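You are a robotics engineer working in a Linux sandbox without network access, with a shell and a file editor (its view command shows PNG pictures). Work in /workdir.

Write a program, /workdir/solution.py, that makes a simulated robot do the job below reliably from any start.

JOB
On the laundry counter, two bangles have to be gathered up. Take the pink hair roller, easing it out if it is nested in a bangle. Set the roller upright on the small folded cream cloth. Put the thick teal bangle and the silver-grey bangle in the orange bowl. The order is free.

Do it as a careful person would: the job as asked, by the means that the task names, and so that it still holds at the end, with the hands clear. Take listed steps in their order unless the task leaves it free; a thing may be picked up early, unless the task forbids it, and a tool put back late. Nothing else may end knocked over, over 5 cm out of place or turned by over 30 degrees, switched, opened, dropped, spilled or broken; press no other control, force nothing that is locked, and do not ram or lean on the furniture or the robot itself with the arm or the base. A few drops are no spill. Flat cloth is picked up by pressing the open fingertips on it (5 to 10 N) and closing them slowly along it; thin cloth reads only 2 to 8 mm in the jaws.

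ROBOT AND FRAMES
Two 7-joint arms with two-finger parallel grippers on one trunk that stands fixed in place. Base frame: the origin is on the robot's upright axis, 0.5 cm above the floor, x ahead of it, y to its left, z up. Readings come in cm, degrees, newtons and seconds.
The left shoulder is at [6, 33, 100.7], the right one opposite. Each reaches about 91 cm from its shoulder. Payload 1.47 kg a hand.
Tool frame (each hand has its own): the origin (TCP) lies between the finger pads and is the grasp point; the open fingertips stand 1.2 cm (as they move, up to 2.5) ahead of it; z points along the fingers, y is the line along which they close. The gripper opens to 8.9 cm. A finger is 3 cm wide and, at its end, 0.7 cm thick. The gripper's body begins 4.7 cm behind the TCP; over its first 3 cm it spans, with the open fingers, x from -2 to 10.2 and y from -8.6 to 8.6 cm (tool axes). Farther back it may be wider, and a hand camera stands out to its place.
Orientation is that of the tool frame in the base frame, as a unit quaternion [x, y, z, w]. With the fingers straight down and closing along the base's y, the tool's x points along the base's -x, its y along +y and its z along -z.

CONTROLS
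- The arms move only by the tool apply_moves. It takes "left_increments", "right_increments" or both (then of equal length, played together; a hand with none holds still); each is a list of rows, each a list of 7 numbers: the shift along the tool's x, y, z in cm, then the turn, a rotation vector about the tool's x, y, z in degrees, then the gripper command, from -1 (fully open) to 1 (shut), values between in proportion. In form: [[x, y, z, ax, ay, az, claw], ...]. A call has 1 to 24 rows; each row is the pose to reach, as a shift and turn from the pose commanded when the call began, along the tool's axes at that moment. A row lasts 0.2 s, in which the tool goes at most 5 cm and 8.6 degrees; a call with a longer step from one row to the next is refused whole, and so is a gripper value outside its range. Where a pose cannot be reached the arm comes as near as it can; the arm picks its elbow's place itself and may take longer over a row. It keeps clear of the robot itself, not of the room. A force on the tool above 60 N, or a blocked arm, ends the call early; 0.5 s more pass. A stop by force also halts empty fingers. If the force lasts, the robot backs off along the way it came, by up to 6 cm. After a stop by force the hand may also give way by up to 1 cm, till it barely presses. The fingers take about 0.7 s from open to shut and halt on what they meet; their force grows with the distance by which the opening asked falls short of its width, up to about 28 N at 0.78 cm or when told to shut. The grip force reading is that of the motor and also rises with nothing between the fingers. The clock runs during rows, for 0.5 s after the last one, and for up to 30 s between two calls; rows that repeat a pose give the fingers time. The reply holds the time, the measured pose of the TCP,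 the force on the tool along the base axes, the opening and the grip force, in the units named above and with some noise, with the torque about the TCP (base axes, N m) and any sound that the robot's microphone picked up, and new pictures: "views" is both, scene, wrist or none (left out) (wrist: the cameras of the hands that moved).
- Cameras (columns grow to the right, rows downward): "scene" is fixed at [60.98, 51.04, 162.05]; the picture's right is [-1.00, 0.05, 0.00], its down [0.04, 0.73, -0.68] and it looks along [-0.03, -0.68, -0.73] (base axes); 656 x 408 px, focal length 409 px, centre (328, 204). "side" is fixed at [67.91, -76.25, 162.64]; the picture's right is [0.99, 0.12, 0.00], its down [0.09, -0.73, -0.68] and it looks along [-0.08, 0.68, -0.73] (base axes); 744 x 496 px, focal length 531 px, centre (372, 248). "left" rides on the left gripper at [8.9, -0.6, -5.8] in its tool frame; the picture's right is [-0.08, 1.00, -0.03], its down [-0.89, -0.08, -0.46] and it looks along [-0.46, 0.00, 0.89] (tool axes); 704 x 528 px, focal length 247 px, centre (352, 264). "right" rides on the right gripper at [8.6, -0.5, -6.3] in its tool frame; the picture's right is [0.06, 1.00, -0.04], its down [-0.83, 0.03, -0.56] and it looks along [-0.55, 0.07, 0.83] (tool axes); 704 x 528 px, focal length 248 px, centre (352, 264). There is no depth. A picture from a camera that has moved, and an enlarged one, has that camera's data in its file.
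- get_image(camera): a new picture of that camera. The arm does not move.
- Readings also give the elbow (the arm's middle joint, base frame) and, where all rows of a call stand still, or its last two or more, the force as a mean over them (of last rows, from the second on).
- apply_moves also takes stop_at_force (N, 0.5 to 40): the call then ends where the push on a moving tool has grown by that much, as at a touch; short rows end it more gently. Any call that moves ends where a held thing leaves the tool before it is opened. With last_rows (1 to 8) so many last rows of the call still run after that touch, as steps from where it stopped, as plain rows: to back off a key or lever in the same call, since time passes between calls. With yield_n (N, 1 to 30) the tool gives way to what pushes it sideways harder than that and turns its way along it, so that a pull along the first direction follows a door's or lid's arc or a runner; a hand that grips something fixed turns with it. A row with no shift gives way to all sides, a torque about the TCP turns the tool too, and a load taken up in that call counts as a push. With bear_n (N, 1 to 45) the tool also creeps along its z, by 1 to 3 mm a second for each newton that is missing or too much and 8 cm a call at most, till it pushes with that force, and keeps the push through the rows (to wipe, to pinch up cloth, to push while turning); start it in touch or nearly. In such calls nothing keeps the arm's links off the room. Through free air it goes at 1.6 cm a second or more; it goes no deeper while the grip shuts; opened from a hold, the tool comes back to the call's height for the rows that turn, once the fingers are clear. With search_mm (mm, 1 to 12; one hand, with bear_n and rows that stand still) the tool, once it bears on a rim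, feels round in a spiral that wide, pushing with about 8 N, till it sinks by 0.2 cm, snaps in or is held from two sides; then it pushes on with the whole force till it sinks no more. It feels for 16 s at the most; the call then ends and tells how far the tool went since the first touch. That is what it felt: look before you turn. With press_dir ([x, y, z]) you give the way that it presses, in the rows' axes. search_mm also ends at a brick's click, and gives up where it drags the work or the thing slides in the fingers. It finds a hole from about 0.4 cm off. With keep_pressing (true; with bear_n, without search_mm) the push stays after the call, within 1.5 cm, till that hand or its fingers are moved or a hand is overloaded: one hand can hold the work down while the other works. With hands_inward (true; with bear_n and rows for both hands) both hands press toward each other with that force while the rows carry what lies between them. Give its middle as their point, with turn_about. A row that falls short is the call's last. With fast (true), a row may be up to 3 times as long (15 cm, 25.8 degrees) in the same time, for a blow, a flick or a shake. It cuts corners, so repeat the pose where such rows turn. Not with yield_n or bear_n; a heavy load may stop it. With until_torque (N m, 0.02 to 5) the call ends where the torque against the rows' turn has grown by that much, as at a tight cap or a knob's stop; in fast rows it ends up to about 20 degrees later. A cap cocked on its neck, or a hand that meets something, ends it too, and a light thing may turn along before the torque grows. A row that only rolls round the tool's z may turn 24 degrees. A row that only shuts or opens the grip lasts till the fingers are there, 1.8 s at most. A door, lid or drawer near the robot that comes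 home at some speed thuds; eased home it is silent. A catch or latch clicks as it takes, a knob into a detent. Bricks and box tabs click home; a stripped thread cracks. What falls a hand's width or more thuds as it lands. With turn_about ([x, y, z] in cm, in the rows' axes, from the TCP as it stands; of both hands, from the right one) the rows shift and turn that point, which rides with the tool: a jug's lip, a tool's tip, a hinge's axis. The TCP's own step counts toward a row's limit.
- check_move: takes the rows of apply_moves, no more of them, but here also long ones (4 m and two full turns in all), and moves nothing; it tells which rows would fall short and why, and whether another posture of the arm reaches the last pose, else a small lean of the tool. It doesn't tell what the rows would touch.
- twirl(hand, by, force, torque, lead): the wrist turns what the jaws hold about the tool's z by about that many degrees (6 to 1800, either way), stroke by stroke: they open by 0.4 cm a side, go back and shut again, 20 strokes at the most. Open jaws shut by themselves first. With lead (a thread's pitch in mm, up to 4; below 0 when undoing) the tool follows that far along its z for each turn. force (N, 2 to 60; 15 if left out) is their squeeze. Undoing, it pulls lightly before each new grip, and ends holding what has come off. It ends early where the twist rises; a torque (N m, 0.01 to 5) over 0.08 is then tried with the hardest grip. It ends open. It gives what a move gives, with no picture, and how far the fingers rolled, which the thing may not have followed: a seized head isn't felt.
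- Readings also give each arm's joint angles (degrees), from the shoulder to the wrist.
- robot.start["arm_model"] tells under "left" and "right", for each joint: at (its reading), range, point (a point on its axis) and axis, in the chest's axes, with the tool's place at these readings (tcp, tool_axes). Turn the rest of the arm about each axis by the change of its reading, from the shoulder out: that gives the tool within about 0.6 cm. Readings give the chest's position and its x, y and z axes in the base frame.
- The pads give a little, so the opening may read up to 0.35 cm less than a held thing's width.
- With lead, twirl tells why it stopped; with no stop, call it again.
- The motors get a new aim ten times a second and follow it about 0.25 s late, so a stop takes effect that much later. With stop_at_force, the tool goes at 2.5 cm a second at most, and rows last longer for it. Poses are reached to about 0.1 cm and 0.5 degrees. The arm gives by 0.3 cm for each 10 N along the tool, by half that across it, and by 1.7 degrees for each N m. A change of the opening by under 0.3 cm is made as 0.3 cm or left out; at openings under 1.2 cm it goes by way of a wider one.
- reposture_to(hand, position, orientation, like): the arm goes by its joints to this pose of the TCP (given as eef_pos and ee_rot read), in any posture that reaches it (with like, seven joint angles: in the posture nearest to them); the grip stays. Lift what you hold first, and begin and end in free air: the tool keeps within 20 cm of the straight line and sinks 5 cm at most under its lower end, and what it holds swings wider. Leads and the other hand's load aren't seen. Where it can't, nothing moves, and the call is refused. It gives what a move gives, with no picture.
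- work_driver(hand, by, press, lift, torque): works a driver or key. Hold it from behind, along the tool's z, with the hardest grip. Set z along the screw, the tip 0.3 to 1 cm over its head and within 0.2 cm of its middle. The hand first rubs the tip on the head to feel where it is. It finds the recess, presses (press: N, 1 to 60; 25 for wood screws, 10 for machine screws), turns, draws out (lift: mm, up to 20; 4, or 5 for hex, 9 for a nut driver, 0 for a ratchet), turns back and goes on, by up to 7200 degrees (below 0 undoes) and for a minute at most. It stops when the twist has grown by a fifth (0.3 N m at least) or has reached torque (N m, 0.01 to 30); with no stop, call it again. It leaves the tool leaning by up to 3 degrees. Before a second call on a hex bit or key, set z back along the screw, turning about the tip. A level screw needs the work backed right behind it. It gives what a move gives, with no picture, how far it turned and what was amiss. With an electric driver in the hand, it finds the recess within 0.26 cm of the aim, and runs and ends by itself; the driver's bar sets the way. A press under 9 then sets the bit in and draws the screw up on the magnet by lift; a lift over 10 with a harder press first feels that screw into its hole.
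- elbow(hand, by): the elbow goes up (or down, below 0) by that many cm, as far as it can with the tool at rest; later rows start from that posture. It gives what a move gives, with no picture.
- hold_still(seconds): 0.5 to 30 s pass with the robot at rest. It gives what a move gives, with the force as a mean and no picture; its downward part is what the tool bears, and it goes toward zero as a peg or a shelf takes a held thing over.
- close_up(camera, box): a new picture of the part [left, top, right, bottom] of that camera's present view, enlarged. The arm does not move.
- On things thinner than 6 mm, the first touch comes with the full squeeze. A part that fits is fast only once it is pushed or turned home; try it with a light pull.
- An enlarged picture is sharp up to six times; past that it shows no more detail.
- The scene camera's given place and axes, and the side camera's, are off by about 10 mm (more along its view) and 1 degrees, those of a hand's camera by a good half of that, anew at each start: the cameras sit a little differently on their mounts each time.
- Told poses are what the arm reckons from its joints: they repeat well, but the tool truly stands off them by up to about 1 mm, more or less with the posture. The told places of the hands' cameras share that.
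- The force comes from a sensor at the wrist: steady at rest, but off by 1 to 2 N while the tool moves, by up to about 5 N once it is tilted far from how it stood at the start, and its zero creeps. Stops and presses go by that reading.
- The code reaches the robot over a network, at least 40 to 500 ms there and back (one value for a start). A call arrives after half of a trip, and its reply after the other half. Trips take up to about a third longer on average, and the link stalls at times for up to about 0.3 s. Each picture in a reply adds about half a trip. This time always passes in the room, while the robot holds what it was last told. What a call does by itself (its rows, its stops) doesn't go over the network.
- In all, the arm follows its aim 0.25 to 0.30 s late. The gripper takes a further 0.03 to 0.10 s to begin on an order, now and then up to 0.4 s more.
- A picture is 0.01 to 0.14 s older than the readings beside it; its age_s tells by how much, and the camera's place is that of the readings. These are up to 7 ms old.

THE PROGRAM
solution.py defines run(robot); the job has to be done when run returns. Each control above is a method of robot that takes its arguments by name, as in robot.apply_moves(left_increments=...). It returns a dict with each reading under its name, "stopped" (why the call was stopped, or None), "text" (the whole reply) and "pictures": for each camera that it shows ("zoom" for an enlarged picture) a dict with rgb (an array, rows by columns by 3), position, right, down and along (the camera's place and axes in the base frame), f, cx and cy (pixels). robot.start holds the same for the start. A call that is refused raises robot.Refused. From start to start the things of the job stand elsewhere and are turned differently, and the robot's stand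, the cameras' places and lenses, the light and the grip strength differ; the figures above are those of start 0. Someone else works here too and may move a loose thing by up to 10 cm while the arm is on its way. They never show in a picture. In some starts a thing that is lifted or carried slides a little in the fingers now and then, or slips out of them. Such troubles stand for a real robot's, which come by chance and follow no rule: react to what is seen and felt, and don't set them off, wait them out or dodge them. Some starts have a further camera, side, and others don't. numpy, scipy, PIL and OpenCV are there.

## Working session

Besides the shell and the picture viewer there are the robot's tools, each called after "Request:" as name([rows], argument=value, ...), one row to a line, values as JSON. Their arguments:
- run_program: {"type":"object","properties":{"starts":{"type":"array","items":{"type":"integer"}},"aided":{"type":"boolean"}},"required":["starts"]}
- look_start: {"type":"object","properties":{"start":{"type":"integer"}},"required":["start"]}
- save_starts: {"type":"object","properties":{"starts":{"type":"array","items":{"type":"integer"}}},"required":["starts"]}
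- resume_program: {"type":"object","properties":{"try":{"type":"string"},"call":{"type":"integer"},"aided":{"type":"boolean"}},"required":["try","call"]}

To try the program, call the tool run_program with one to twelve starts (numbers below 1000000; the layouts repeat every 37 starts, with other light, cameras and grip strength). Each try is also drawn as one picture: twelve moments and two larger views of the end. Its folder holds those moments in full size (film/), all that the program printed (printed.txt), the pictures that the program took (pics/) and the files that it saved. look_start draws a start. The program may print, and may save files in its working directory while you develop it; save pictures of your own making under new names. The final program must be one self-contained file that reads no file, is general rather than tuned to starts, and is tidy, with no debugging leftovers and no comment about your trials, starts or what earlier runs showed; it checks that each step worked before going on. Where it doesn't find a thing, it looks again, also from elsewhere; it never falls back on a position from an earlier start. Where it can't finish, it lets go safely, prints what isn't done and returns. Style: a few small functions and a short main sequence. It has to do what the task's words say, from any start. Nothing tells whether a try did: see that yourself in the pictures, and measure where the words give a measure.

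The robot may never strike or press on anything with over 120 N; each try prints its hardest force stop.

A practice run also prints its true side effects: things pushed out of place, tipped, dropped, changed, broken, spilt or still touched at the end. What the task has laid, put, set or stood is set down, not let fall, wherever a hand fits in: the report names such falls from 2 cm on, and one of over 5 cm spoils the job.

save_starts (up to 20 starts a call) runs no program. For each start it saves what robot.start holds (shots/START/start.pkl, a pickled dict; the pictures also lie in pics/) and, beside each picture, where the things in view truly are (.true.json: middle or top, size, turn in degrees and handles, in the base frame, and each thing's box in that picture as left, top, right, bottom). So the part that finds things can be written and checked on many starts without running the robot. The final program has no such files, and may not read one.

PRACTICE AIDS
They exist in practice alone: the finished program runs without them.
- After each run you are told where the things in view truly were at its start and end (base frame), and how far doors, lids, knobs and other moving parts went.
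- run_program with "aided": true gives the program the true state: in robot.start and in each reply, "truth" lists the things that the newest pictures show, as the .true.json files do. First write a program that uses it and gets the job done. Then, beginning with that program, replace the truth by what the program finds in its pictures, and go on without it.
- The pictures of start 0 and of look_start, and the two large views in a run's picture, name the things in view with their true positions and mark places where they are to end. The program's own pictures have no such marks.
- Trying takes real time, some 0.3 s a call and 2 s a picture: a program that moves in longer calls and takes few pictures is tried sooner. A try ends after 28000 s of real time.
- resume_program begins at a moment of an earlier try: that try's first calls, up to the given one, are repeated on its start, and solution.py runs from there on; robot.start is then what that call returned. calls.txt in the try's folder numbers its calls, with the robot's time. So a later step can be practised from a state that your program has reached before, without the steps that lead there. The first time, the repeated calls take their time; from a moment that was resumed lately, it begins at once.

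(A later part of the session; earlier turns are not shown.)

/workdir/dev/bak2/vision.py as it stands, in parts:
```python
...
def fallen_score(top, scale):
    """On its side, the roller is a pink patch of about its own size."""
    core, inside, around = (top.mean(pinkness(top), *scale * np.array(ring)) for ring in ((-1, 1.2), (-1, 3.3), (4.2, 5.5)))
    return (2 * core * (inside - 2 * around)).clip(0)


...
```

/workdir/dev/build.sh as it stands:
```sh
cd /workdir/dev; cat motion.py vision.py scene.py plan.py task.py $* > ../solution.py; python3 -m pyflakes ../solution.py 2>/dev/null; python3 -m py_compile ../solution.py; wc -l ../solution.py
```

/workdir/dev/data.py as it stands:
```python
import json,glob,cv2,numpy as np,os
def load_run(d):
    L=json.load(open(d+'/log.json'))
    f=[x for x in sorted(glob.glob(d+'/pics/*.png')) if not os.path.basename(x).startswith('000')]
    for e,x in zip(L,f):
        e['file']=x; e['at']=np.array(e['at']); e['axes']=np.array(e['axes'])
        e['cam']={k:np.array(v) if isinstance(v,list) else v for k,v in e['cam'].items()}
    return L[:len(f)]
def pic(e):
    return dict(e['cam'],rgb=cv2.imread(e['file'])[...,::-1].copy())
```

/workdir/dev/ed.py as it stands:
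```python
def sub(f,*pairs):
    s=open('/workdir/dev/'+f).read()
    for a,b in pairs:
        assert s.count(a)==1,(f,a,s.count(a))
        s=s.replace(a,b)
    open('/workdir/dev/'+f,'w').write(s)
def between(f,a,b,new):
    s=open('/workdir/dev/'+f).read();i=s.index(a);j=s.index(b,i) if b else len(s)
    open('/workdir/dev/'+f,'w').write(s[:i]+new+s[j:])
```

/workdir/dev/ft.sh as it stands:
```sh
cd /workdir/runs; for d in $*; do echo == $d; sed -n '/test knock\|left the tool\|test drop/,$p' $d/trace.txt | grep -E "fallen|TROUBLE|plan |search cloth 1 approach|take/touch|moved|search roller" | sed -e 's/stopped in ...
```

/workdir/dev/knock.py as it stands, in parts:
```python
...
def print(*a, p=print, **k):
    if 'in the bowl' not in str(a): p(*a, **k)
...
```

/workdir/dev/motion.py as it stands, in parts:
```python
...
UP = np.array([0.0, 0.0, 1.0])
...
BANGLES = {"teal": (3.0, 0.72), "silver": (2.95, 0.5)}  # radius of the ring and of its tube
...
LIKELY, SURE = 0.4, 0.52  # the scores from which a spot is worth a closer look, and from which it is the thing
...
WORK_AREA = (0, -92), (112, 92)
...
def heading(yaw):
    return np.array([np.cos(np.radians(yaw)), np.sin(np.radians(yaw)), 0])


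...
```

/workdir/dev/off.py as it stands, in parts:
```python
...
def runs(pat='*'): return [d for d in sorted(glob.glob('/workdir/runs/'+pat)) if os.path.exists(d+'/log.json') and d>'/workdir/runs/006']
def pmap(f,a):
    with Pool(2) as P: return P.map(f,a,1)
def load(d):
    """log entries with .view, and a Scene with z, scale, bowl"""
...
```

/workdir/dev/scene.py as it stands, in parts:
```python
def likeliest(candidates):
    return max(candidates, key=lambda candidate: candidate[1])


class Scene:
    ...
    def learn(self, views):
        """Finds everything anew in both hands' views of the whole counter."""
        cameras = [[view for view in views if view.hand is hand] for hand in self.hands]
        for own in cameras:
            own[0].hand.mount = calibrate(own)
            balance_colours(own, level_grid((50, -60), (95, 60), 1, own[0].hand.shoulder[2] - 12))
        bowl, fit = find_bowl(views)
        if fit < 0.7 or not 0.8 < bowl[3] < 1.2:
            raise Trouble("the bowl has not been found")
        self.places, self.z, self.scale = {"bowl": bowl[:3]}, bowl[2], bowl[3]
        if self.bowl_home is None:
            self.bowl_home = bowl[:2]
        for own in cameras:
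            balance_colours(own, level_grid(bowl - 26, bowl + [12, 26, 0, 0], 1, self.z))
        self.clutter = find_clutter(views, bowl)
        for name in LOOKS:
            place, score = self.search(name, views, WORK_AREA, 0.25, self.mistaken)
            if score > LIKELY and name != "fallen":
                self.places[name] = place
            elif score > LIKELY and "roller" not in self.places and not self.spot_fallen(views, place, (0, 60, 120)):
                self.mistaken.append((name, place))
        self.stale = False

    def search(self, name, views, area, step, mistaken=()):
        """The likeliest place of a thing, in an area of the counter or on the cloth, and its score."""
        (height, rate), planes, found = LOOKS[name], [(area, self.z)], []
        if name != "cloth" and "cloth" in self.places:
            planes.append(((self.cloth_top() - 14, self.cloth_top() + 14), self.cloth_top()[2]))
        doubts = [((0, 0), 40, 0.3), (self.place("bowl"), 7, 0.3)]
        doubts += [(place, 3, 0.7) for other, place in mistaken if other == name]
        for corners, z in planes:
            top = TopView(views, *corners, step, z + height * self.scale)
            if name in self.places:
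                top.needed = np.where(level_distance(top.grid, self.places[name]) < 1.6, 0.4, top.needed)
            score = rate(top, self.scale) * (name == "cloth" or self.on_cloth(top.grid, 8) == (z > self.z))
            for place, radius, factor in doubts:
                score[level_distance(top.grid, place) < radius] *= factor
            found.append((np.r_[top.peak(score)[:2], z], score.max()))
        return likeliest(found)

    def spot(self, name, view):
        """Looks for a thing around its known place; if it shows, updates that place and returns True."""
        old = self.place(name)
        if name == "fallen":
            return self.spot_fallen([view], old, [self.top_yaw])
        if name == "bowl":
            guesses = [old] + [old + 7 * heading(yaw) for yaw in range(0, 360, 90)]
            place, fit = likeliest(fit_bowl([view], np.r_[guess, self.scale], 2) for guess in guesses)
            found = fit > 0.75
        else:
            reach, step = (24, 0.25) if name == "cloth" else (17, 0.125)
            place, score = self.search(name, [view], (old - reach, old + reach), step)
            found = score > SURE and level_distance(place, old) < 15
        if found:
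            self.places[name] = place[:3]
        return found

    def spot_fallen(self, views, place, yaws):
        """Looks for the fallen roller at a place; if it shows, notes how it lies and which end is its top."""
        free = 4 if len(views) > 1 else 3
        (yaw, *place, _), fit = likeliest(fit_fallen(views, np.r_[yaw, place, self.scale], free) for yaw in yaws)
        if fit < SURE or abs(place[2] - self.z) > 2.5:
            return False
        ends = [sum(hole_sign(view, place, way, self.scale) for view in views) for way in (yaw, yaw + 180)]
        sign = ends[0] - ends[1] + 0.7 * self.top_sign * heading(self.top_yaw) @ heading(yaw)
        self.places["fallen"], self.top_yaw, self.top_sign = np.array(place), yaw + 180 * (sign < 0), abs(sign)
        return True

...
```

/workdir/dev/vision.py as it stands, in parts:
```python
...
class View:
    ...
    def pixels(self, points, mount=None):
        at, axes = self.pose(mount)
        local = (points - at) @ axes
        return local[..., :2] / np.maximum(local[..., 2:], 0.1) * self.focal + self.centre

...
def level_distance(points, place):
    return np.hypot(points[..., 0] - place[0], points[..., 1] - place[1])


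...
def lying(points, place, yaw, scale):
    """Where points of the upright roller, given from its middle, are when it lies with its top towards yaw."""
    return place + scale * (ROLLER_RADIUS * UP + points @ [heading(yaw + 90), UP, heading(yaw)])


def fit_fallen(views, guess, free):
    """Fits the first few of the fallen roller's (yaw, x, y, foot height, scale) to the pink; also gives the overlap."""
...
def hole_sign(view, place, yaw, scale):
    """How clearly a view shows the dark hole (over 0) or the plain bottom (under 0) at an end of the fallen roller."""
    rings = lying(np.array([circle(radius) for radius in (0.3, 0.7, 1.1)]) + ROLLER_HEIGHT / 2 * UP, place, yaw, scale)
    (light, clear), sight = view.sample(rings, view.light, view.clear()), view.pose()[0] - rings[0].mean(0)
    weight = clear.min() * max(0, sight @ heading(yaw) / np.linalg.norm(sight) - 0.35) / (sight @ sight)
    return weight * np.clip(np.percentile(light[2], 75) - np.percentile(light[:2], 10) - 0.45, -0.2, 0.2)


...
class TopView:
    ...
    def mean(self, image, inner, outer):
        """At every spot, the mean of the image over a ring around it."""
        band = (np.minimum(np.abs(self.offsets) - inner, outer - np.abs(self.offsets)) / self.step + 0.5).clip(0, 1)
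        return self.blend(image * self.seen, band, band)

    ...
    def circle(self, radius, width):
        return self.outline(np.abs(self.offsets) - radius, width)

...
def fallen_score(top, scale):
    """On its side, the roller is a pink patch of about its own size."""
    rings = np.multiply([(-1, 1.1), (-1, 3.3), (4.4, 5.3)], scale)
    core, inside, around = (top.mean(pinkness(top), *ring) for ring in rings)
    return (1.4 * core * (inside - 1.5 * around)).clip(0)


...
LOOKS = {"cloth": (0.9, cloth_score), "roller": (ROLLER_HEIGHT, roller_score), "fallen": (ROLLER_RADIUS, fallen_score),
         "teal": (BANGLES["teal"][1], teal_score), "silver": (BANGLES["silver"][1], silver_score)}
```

```bash
cd /workdir/runs; sh ../dev/ft.sh 030_*
```

```text
== 030_start3811
 TROUBLE test knock towards 210 at [ 71.47 -21.06 83.85] (0)
 TROUBLE the hair roller has not been found
 search roller 12 survey [ 38.85 -11.43 83.92] score 0.27 err [-32.65 9.57]
 search fallen 12 survey [ 71.48 -20.85 83.92] score 0.79 err [-0.02 0.15]
 fallen 12 survey yaw 209 true 30.0 tilt 90 sign 27 [27, 0]
 fallen 1 take/approach yaw 207 true 30.0 tilt 90 sign 19 [0, 0]
 plan fallen right cost 1.7 tilt 10 turn 18 roll -0 [ 74.04 -19.42 86.72] lean 100 -90
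 fallen 1 take yaw 209 true 30.0 tilt 90 sign 304 [0, -291]
 r t 188.5 take/touch [ 74.03 -19.39 86.43] w 4.8 F [-0.1, 0.2, 0.6] q [-12 49 35 73 -28 57 -5] 
 TROUBLE the fallen hair roller had to be turned first
 search roller 12 survey [ 2.25 -62.05 83.96] score 0.23 err [-68.95 -40.95]
 search fallen 12 survey [ 71.19 -21.03 83.96] score 0.80 err [-0.01 0.07]
 fallen 12 survey yaw 122 true 122.0 tilt 90 sign 228 [16, 0]
 fallen 1 take/approach yaw 122 true 122.0 tilt 90 sign 218 [58, 0]
 plan fallen right cost 0.8 tilt 16 turn -89 roll 161 [ 69.92 -18.91 86.85] lean 75 
 moved roller [ 71.2 -21.1 85.5] -> [ 63.4 -23. 85.5] tilt 90 in tool [ 0.3 0.7 16.5] -> [ 1.3 -7.3 4.6]
 TROUBLE the fallen hair roller or the bowl does not show where it was
 TROUBLE the fallen hair roller is not where it was seen
 search roller 12 survey [ 38.75 -20.4 83.86] score 0.30 err [-24.65 2.6 ]
 search fallen 12 survey [ 63.37 -22.9 83.86] score 0.77 err [-0.03 0.1 ]
 fallen 12 survey yaw 138 true 137.0 tilt 90 sign 134 [-13, 0]
 fallen 1 take/approach yaw 137 true 137.0 tilt 90 sign 94 [0, 0]
 plan fallen left cost 1.2 tilt 40 turn -4 roll -8 [ 64.82 -23.91 86.93] lean 130 -45
 fallen 1 take yaw 137 true 137.0 tilt 90 sign 66 [0, 0]
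 l t 366.8 take/touch [ 64.83 -23.85 86.88] w 4.77 F [-0.4, -0.8, 0.3] q [ 21 63 38 63 -53 26 30] 
 TROUBLE the fallen hair roller had to be turned first
 fallen 1 take/approach yaw 273 true 94.0 tilt 90 sign 10 [0, -56]
 TROUBLE the right hand fell short
 fallen 1 take/approach yaw 274 true 94.0 tilt 90 sign 67 [60, 0]
 plan fallen right cost 0.7 tilt 18 turn 118 roll -146 [ 63.54 -24.67 86.78] lean 75 
 fallen 1 take yaw 276 true 94.0 tilt 90 sign 775 [728, 0]
 r t 422.0 take/touch [ 63.54 -24.58 86.99] w 4.83 F [-0.9, 0.2, 0.8] q [-28 42 43 84 -12 71 101] 
 search cloth 1 approach [65.11 14. 83.86] score 0.60 err [-0.09 0.1 ]
 plan cloth right cost -0.0 tilt 75 turn 0 roll 0 [63.76 13.12 89.99] lean 75 
 search roller 1 [64.86 14.19 85. ] score 0.82 err [-0.24 0.09]
== 030_start3812
 TROUBLE test knock towards 97 at [78.25 8.26 95.45] (28)
 TROUBLE the hair roller has not been found
 search roller 12 survey [87.32 89.75 95.41] score 0.23 err [ 9.12 80.75]
 search fallen 12 survey [78.59 8.8 95.41] score 0.83 err [ 0.39 -0.2 ]
 fallen 12 survey yaw 268 true 90.0 tilt 78 sign 17 [17, 0]
 fallen 1 take/approach yaw 273 true 90.0 tilt 78 sign 12 [0, 0]
 TROUBLE there is no clear way to the fallen hair roller
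 search roller 12 survey [67.14 89.75 95.42] score 0.29 err [-11.06 80.75]
 search fallen 12 survey [78.61 8.95 95.42] score 0.87 err [ 0.41 -0.05]
 fallen 12 survey yaw 89 true 90.0 tilt 78 sign 1 [9, 0]
 fallen 1 take/approach yaw 92 true 90.0 tilt 78 sign 62 [61, 0]
 plan fallen left cost 0.9 tilt 25 turn -23 roll -125 [77.86 11.32 98.93] lean 75 
 fallen 1 take yaw 90 true 89.0 tilt 78 sign 709 [665, 0]
 l t 315.9 take/touch [ 77.79 11.27 100.21] w 4.77 F [-0.1, -1.0, 0.8] q [ -2 44 28 60 -11 56 106] 
 moved cloth [82.2 19.1 96.2] -> [82.4 19.9 96.2] tilt 0 in tool [9.3 2. 4.3] -> [-8.2 -0.9 3.9]
 search cloth 1 approach [82.48 20.02 95.42] score 0.63 err [0.08 0.12]
 plan cloth left cost -0.0 tilt 75 turn -0 roll -0 [ 80.59 19.36 102.45] lean 75 
 moved roller [ 83. 19.1 100.3] -> [ 84. 18.9 100. ] tilt 0 in tool [-1.7 -0.1 3. ] -> [-1.7 -0.1 4. ]
 search roller 1 [83.97 18.87 96.71] score 0.64 err [-0.03 -0.03]
 search roller 1 [83.97 18.85 96.71] score 0.64 err [-0.03 -0.05]
== 030_start3814
 TROUBLE test knock towards 184 at [35.01 51.96 93.68] (8)
 TROUBLE the hair roller has not been found
 search roller 12 survey [25.4 47.51 93.95] score 0.32 err [-9.5 -4.59]
 search fallen 12 survey [35.19 52.22 93.95] score 0.81 err [0.29 0.12]
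 fallen 12 survey yaw 181 true 0.0 tilt 90 sign 6 [0, -6]
 fallen 1 take/approach yaw 179 true 0.0 tilt 90 sign 4 [0, 0]
 plan fallen left cost 2.0 tilt 10 turn -30 roll -0 [38.33 52.16 96.71] lean 100 135
 fallen 1 take yaw 181 true 0.0 tilt 90 sign 212 [0, -209]
 l t 219.6 take/touch [38.37 52.23 96.39] w 4.84 F [-0.2, 0.3, 0.9] q [-30 -24 -4 143 5 53 -35] 
 TROUBLE the fallen hair roller had to be turned first
 search roller 12 survey [ 2.11 -61.65 93.87] score 0.42 err [ -32.89 -113.65]
 search fallen 12 survey [35.12 52.03 93.87] score 0.76 err [0.12 0.03]
 search roller 1 take/approach [ 0.61 -45.98 93.87] score 0.30 err [-34.39 -97.98]
 search roller 1 take/approach [ 0.54 -45.68 93.87] score 0.26 err [-34.46 -97.68]
 TROUBLE the hair roller is not where it was seen
 search roller 12 survey [35.47 55.33 93.73] score 0.26 err [0.47 3.33]
 search fallen 12 survey [35.22 52.17 93.73] score 0.76 err [0.22 0.17]
 fallen 12 survey yaw 316 true 135.0 tilt 90 sign 194 [45, 0]
 fallen 1 take/approach yaw 316 true 135.0 tilt 90 sign 186 [50, 0]
 plan fallen left cost 0.7 tilt 15 turn 107 roll -180 [36.91 50.31 96.84] lean 75 
 moved roller [35. 52. 95.5] -> [45.3 54.2 95.5] tilt 90 in tool [ 0.5 0. 17.3] -> [ 4.2 -8.6 3.1]
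 TROUBLE the fallen hair roller or the bowl does not show where it was
 TROUBLE the fallen hair roller is not where it was seen
 search roller 12 survey [25.13 47.67 93.81] score 0.31 err [-20.17 -6.53]
 search fallen 12 survey [45.12 54.01 93.81] score 0.58 err [-0.18 -0.19]
 fallen 12 survey yaw 343 true 169.0 tilt 90 sign 96 [0, 19]
 plan bowl left cost 0.0 tilt 46 turn 11 roll 17 [ 57.97 51.8 103.96] lean 
 moved bowl [55.8 59.8 98.6] -> [56.1 59.9 98.7] tilt 1 in tool [-4.7 -6.9 5.3] -> [-4.3 -7. 5.4]
 fallen 1 take/approach yaw 350 true 169.0 tilt 90 sign 77 [11, 0]
 fallen 1 take/approach yaw 347 true 169.0 tilt 90 sign 54 [0, 0]
 fallen 1 take/approach yaw 349 true 169.0 tilt 90 sign 62 [24, 0]
 fallen 1 take/approach yaw 350 true 169.0 tilt 90 sign 59 [16, 0]
 plan fallen left cost 2.2 tilt 22 turn 79 roll 116 [46.71 53.59 96.88] lean 80 
 fallen 1 take yaw 171 true 169.0 tilt 90 sign 435 [0, -476]
 TROUBLE the fallen hair roller or the bowl does not show where it was
 fallen 1 take/approach yaw 168 true 169.0 tilt 90 sign 304 [0, 0]
 plan fallen left cost 2.1 tilt 14 turn 10 roll 45 [48.75 53.55 96.94] lean 100 -45
 fallen 1 take yaw 171 true 169.0 tilt 90 sign 424 [0, -211]
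 l t 515.2 take/touch [48.84 53.55 96.85] w 4.8 F [-0.3, 1.2, 1.0] q [-38 -8 13 130 -2 44 -33] 
 TROUBLE the fallen hair roller had to be turned first
== 030_start3816
 TROUBLE test knock towards 69 at [65.23 12.21 80.25] (42)
 TROUBLE the hair roller has not been found
 search roller 12 survey [ 2.27 -41.88 80.3 ] score 0.29 err [-62.73 -54.18]
 search fallen 12 survey [64.85 12.15 80.3 ] score 0.77 err [-0.15 -0.15]
 fallen 12 survey yaw 69 true 70.0 tilt 90 sign 35 [7, -27]
 fallen 1 take/approach yaw 69 true 70.0 tilt 90 sign 86 [62, 0]
 plan fallen left cost 0.6 tilt 15 turn -93 roll -180 [65.66 14.23 83.23] lean 75 
 fallen 1 take yaw 70 true 70.0 tilt 90 sign 691 [631, 0]
 l t 227.2 take/touch [65.72 14.22 82.93] w 4.75 F [-0.2, -0.3, 0.7] q [-11 45 32 84 -8 59 87] 
 search cloth 1 approach [68.42 26.93 80.3 ] score 0.53 err [-0.08 0.03]
 plan cloth left cost -0.0 tilt 75 turn -0 roll -0 [66.84 26.99 86.21] lean 75 
 search roller 1 [68.17 26.82 81.4 ] score 0.73 err [-0.03 0.02]
 search roller 1 [68.16 26.8 81.4 ] score 0.72 err [-0.04 0. ]
```

```bash
cd /workdir/runs; grep -B2 -A1 "63.4 -23" 030_start3811/trace.txt | head -4| cut -c1-170; grep -B2 -A1 "45.3 54.2" 030_start3814/trace.txt | head -4| cut -c1-170; grep -B3 -A3 "fell short" 030_start3811/trace.txt | cut -c1-150; cd ../dev; cat > t.py <<'E'
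from off import *
tiles=[]
for d,i0 in (('030_start3812',14),('011_start2027',14)):
    L,view,S=load(runs(d)[0]);vs=[view(e) for e in L[i0:i0+12]];t=L[i0+11]['truth']['roller'];p=np.array(t['centre'])
    pose,q=fit_fallen(vs,np.r_[t['yaw']+90,p-1.6*UP,S.scale],4);print(pose,q,t)
    for v in vs:
        for yaw in (pose[0],pose[0]+180):
            h=hole_sign(v,pose[1:4],yaw,S.scale)
            if abs(h)>1e-6:
                px=v.pixels(p);r=int(7*v.focal/np.linalg.norm(p-v.pose()[0]));A=cv2.resize(cv2.getRectSubPix(v.rgb,(2*r,2*r),tuple(map(float,px))),(210,210),interpolation=cv2.INTER_CUBIC)
                for x in (.7,1.1): cv2.polylines(A,[((v.pixels(lying(circle(x)+3*UP,pose[1:4],yaw,S.scale))-px)*105/r+105).astype(np.int32)],True,(0,200,0))
                cv2.putText(A,'%s y%.0f %.0f'%(d[-4:],yaw%360,h*1e6),(2,12),0,.45,(255,255,0));tiles.append(A)
while len(tiles)%6: tiles.append(np.zeros((210,210,3),np.uint8))
cv2.imwrite('m1.jpg',np.vstack([np.hstack(tiles[i:i+6]) for i in range(0,len(tiles),6)])[...,::-1])
E
python3 t.py
```

```text
    r t 267.4 take/grip [ 69.67 -17.39 101.56] w 4.83 F [-0.9, 0.5, -0.1] q [  6  46  31  47 -37  95 -96]  
    r t 272.8 take [ 69.94 -18.92  89.6 ] w 4.83 F [-0.9, 0.3, 0.0] q [ -2  46  33  68 -40  77 -89]  
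      moved roller [ 71.2 -21.1  85.5] -> [ 63.4 -23.   85.5] tilt 90 in tool [ 0.3  0.7 16.5] -> [ 1.3 -7.3  4.6]
  search bowl 1 take [69.55 -4.2  83.96] score 1 err [-18.05  24.3 ]
    l t 371.4 take/grip [ 37.99  49.26 112.35] w 4.84 F [-0.1, 0.2, 0.1] q [-17 -17   0 108 -13  96 -62]  
    l t 377.2 take [36.95 50.31 99.66] w 4.84 F [-0.4, 0.6, 0.4] q [-18 -18  -3 130 -15  75 -60]  
      moved roller [35.  52.  95.5] -> [45.3 54.2 95.5] tilt 90 in tool [ 0.5  0.  17.3] -> [ 4.2 -8.6  3.1]
     fit fallen [315.74  35.11  52.05  93.71] 0.00 err [-10.19  -2.15  -0.08]
     fit fallen [ 93.11  63.08 -22.65  83.87] 0.88 err [-0.12  0.15 -0.11]
  fallen 1 take/approach yaw 273 true 94.0 tilt 90 sign 10 [0, -56]
    r t 399.4 take/approach/travel [ 63.48 -21.94 101.44] w 8.85 F [-0.8, 0.5, -0.1] q [ 12  57   8  21 -13 121  -8]  
  TROUBLE the right hand fell short
    r t 403.5 take/approach/travel [ 21.21 -65.76 122.69] w 8.85 F [-0.5, 0.3, -0.2] q [-30 -26 -22  99 -12  96  12]  
    r t 405.0 take/approach [ 21.26 -65.62 122.76] w 8.85 F [-0.4, 0.0, 0.4] q [-67 -24   2  99   1  94   0]  
    r t 409.2 take/approach/travel [ 64.26 -26.29 101.43] w 8.85 F [-0.8, 0.0, 0.2] q [-26  40  45  63 -10  94 102]  
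[-91.94  78.09   9.02  96.32   1.08] 0.8758292736273091 {'name': 'hair roller', 'centre': [78.2, 9.0, 97.9], 'size': [3.4, 3.4, 6.5], 'yaw': -180.0, 'tilt': 78, 'foot_top_z': [94.9, 100.8]}
[246.25  56.27 -20.26  93.55   1.04] 0.8503304890143009 {'name': 'hair roller', 'centre': [56.2, -20.3, 94.9], 'size': [3.3, 3.3, 6.3], 'yaw': 143.0, 'tilt': 78, 'foot_top_z': [92.0, 97.9]}
```

View /workdir/dev/m1.jpg

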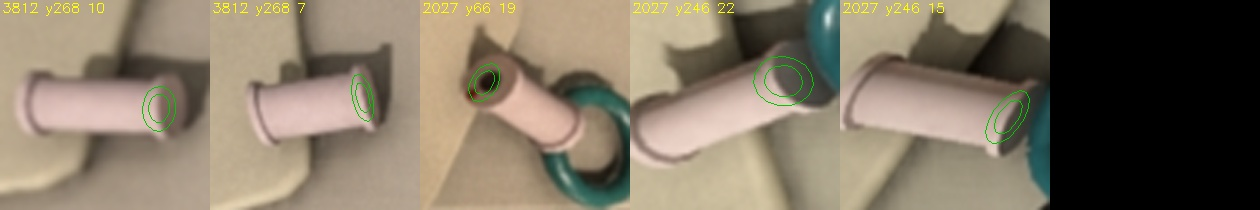

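```bash
cd /workdir/dev; python3 - <<'E'
from ed import *
sub('vision.py',('''    return weight * np.clip(np.percentile(light[2], 75) - np.percentile(light[:2], 10) - 0.45, -0.2, 0.2)
''','''    return weight * np.sign(np.percentile(light[2], [20, 75]) - np.percentile(light[:2], 10) - 0.3).mean()
'''))
between('scene.py','''        for name in LOOKS:
''','    def search(','''        for name in ("cloth", "roller", *BANGLES):
            place, score = self.search(name, views, WORK_AREA, 0.25, self.mistaken)
            if score > LIKELY:
                self.places[name] = place
            if score < SURE and name == "roller":
                self.find_fallen(views)
        self.stale = False

    def find_fallen(self, views):
        mistaken = list(self.mistaken)
        for _ in range(6):
            place, score = self.search("fallen", views, WORK_AREA, 0.5, mistaken)
            if score < LIKELY or self.spot_fallen(views, place, (0, 60, 120)):
                break
            mistaken.append(("fallen", place))

''')
sub('scene.py',('''            found = score > SURE and level_distance(place, old) < 15
        if found:
            self.places[name] = place[:3]
        return found
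''','''            found = score > SURE
        if not found or level_distance(place, old) > 15:
            return False
        self.places[name] = place[:3]
        return True
'''),
('if fit < SURE or','if fit < 0.65 or'),
('''        sign = ends[0] - ends[1] + 0.7 * self.top_sign * heading(self.top_yaw) @ heading(yaw)
''','''        sign = ends[0] - ends[1] + 0.7 * self.top_sign * (heading(self.top_yaw) @ heading(yaw)) ** 31
'''))
sub('vision.py',('return (1.4 * core','return (2 * core'))
E
cat > t.py <<'E'
from off import *
def f(d):
    L,view,S=load(d);out=[]
    if L[11]['tag']!='survey': return out
    vs=[view(e) for e in L[:12]];T=L[11]['truth'];S.places['cloth']=np.r_[T['cloth']['centre'][:2],S.z];m=[]
    for k in range(3):
        p,sc=S.search('fallen',vs,WORK_AREA,.5,m)
        if sc<LIKELY: break
        m+=[('fallen',p)]*3
        pose,q=likeliest(fit_fallen(vs,np.r_[y,p,S.scale],4) for y in (0,60,120))
        out.append((d[-13:],level_distance(p,T['roller']['centre'])<7,sc,q,pose[3]-S.z))
    return out
R=sum(pmap(f,runs('012*')+runs('014*')+runs('016*')+runs('027*')+runs('015_start3714')+runs('015_start3720')),[])
print('upright',sorted(round(r[3],2) for r in R if r[1]))
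for r in R:
    if not r[1]: print('%s %d %.2f fit %.2f dz %.1f'%r)
E
time python3 t.py; python3 ev_fit.py '030*' 011_start2027 020_start3742 | cut -c1-120
```

```text
upright [0.47, 0.47, 0.49, 0.5, 0.5, 0.52, 0.53, 0.54, 0.55, 0.55, 0.56, 0.56, 0.56, 0.56, 0.57, 0.57, 0.57, 0.57, 0.57, 0.58, 0.58, 0.58, 0.58, 0.58, 0.59, 0.6, 0.6, 0.6, 0.61, 0.61, 0.63, 0.63, 0.63, 0.65, 0.68, 0.72]
012_start2022 0 0.74 fit 0.64 dz -6.0
012_start2022 0 0.68 fit 0.56 dz -1.9
012_start2026 0 0.71 fit 0.39 dz -0.3
012_start2026 0 0.65 fit 0.44 dz 2.2
012_start2026 0 0.63 fit 0.68 dz 3.3
014_start3702 0 0.58 fit 0.43 dz -0.2
014_start3702 0 0.58 fit 0.53 dz 0.5
014_start3707 0 0.65 fit 0.35 dz 0.0
014_start3708 0 0.64 fit 0.42 dz -0.9
016_start3724 0 0.51 fit 0.59 dz 1.9
016_start3724 0 0.44 fit 0.48 dz -0.1
016_start3725 0 0.59 fit 0.39 dz -3.6
016_start3725 0 0.58 fit 0.45 dz 2.1
016_start3728 0 0.60 fit 0.17 dz -5.2
016_start3728 0 0.54 fit 0.37 dz 0.5
016_start3730 0 0.42 fit 0.50 dz 3.3
016_start3732 0 0.45 fit 0.01 dz -0.3
016_start3735 0 1.06 fit 0.26 dz 2.2
016_start3735 0 0.75 fit 0.25 dz 1.9
027_start3806 0 0.53 fit 0.02 dz 0.1
027_start3809 0 1.43 fit 0.61 dz -0.8
027_start3809 0 1.04 fit 0.62 dz 3.1
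027_start3809 0 0.75 fit 0.50 dz -0.2
015_start3714 0 0.94 fit 0.58 dz -0.6
015_start3714 0 0.68 fit 0.50 dz 1.0
015_start3720 0 0.71 fit 0.45 dz 2.3
015_start3720 0 0.67 fit 0.52 dz 1.9
030_start3811 25 survey sc 1.13 fit 0.86 err [-0.   0.1 -0.1] yaw 30 err 0 tilt 90 [0, 138] 1.7s
030_start3811 26 take/approach sc 0.00 fit 0.88 err [-0.1  0.1 -0.1] yaw 27 err -3 tilt 90 [0, 0] 0.1s
030_start3811 27 take sc 0.00 fit 0.87 err [ 0.   0.1 -0.1] yaw 30 err -0 tilt 90 [-1447, 0] 0.1s
030_start3811 39 survey sc 1.14 fit 0.84 err [-0.1  0.2 -0.1] yaw 301 err -1 tilt 90 [0, 141] 1.6s
030_start3811 40 take/approach sc 0.00 fit 0.84 err [-0.2  0.3 -0.1] yaw 302 err 0 tilt 90 [0, 289] 0.1s
030_start3811 41 take sc 0.00 fit 0.00 err [ 7.6  2.2 -0.1] yaw 302 err -15 tilt 90 [0, 0] 0.1s
030_start3812 25 survey sc 1.19 fit 0.87 err [-0.   0.1  0.1] yaw 88 err -2 tilt 78 [-1, 0] 1.5s
030_start3812 26 take/approach/overlook sc 0.00 fit 0.87 err [-0.1 -0.2  0.1] yaw 93 err 3 tilt 78 [0, 0] 0.1s
030_start3812 38 survey sc 1.24 fit 0.87 err [ 0.1 -0.1 -0.2] yaw 88 err -2 tilt 78 [42, 0] 1.6s
030_start3812 39 take/approach sc 0.00 fit 0.85 err [ 0.1 -0.1 -0.2] yaw 93 err 3 tilt 78 [0, 0] 0.1s
030_start3812 40 take sc 0.00 fit 0.79 err [ 0.1 -0.5 -0.2] yaw 90 err 1 tilt 78 [3365, 0] 0.1s
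030_start3814 25 survey sc 1.15 fit 0.78 err [ 0.1  0.1 -0.1] yaw 360 err -0 tilt 90 [-32, 0] 1.6s
030_start3814 26 take/approach sc 0.00 fit 0.88 err [ 0.   0.  -0.1] yaw 1 err 1 tilt 90 [0, 0] 0.1s
030_start3814 27 take sc 0.00 fit 0.83 err [ 0.1 -0.  -0.1] yaw 2 err 2 tilt 90 [-1039, 0] 0.1s
030_start3814 39 survey sc 1.08 fit 0.77 err [ 0.1  0.1 -0.1] yaw 136 err 1 tilt 90 [0, 229] 1.7s
030_start3814 53 survey sc 1.08 fit 0.74 err [ 0.2  0.1 -0.2] yaw 136 err 1 tilt 90 [0, 224] 1.5s
030_start3816 25 survey sc 1.10 fit 0.83 err [-0.1 -0.1 -0.1] yaw 70 err 0 tilt 90 [42, -136] 1.8s
030_start3816 26 take/approach sc 0.00 fit 0.78 err [-0.  -0.  -0.1] yaw 69 err -1 tilt 90 [307, 0] 0.0s
030_start3816 27 take sc 0.00 fit 0.77 err [-0.  -0.  -0.1] yaw 70 err 0 tilt 90 [3070, 0] 0.1s
011_start2027 25 survey sc 1.06 fit 0.85 err [0.1 0.1 0.3] yaw 66 err 13 tilt 78 [93, 0] 1.8s
011_start2027 26 fallen sc 0.00 fit 0.92 err [-0.1 -0.1  0.3] yaw 62 err 9 tilt 78 [0, 0] 0.1s
011_start2027 27 take/approach sc 0.00 fit 0.91 err [-0.1 -0.1  0.3] yaw 62 err 9 tilt 78 [0, 0] 0.1s
011_start2027 28 take sc 0.00 fit 0.89 err [-0.  -0.1  0.3] yaw 66 err 13 tilt 78 [0, 0] 0.1s
011_start2027 41 survey sc 1.10 fit 0.87 err [ 0.  -0.2 -0.1] yaw 69 err 9 tilt 78 [67, -99] 1.7s
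011_start2027 42 take/approach sc 0.00 fit 0.91 err [-0.  -0.  -0.1] yaw 76 err 16 tilt 78 [0, 0] 0.1s
020_start3742 25 survey sc 1.24 fit 0.89 err [ 0.1  0.  -0. ] yaw 1 err 1 tilt 90 [0, -32] 1.7s
020_start3742 37 survey sc 1.21 fit 0.88 err [ 0.1 -0.  -0. ] yaw 181 err 1 tilt 90 [-20, 0] 1.6s
020_start3742 49 survey sc 1.21 fit 0.89 err [ 0.1 -0.  -0. ] yaw 181 err 1 tilt 90 [-28, 0] 1.6s
real	1m18.100s
user	2m25.180s
sys	0m5.407s
```

```bash
cd /workdir/dev; ls; cat build.sh; wc -l motion.py vision.py scene.py plan.py task.py
```

```text
aided.py
bak1
bak2
bak3
base0.py
brief.sh
build.sh
calib.pkl
calib0.py
calib1.py
calib2.py
cfg.py
common.py
data.py
dbg.py
drop.py
ed.py
ev_bowl.py
ev_cal.py
ev_cloth2.py
ev_fallen.py
ev_find.py
ev_fit.py
ev_parts.py
ev_plan.py
ev_rivals.py
falls.py
ft.sh
handshape.py
knock.py
layouts.pkl
m1.jpg
m2.jpg
m3.jpg
m_cloth.jpg
m_roller.jpg
m_silver.jpg
matches.pkl
mk_cloth.py
mk_cloth2.py
mk_fallen.py
mk_fit.py
mk_roller.py
mk_silver.py
mk_silver2.py
mont.py
motion.py
motion_aided.py
mount.pkl
mount_sift.pkl
off.py
ortho0.py
plan.py
reach.py
resume.py
scene.py
scene0.py
show.py
slide.py
stats.py
sum.py
t.py
task.py
undefined.py
upset.txt
vision.py
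vision_old.py
vision_v1.py
cd /workdir/dev; cat motion.py vision.py scene.py plan.py task.py $* > ../solution.py; python3 -m pyflakes ../solution.py 2>/dev/null; python3 -m py_compile ../solution.py; wc -l ../solution.py
  191 motion.py
  323 vision.py
  143 scene.py
  171 plan.py
  274 task.py
 1102 total
```

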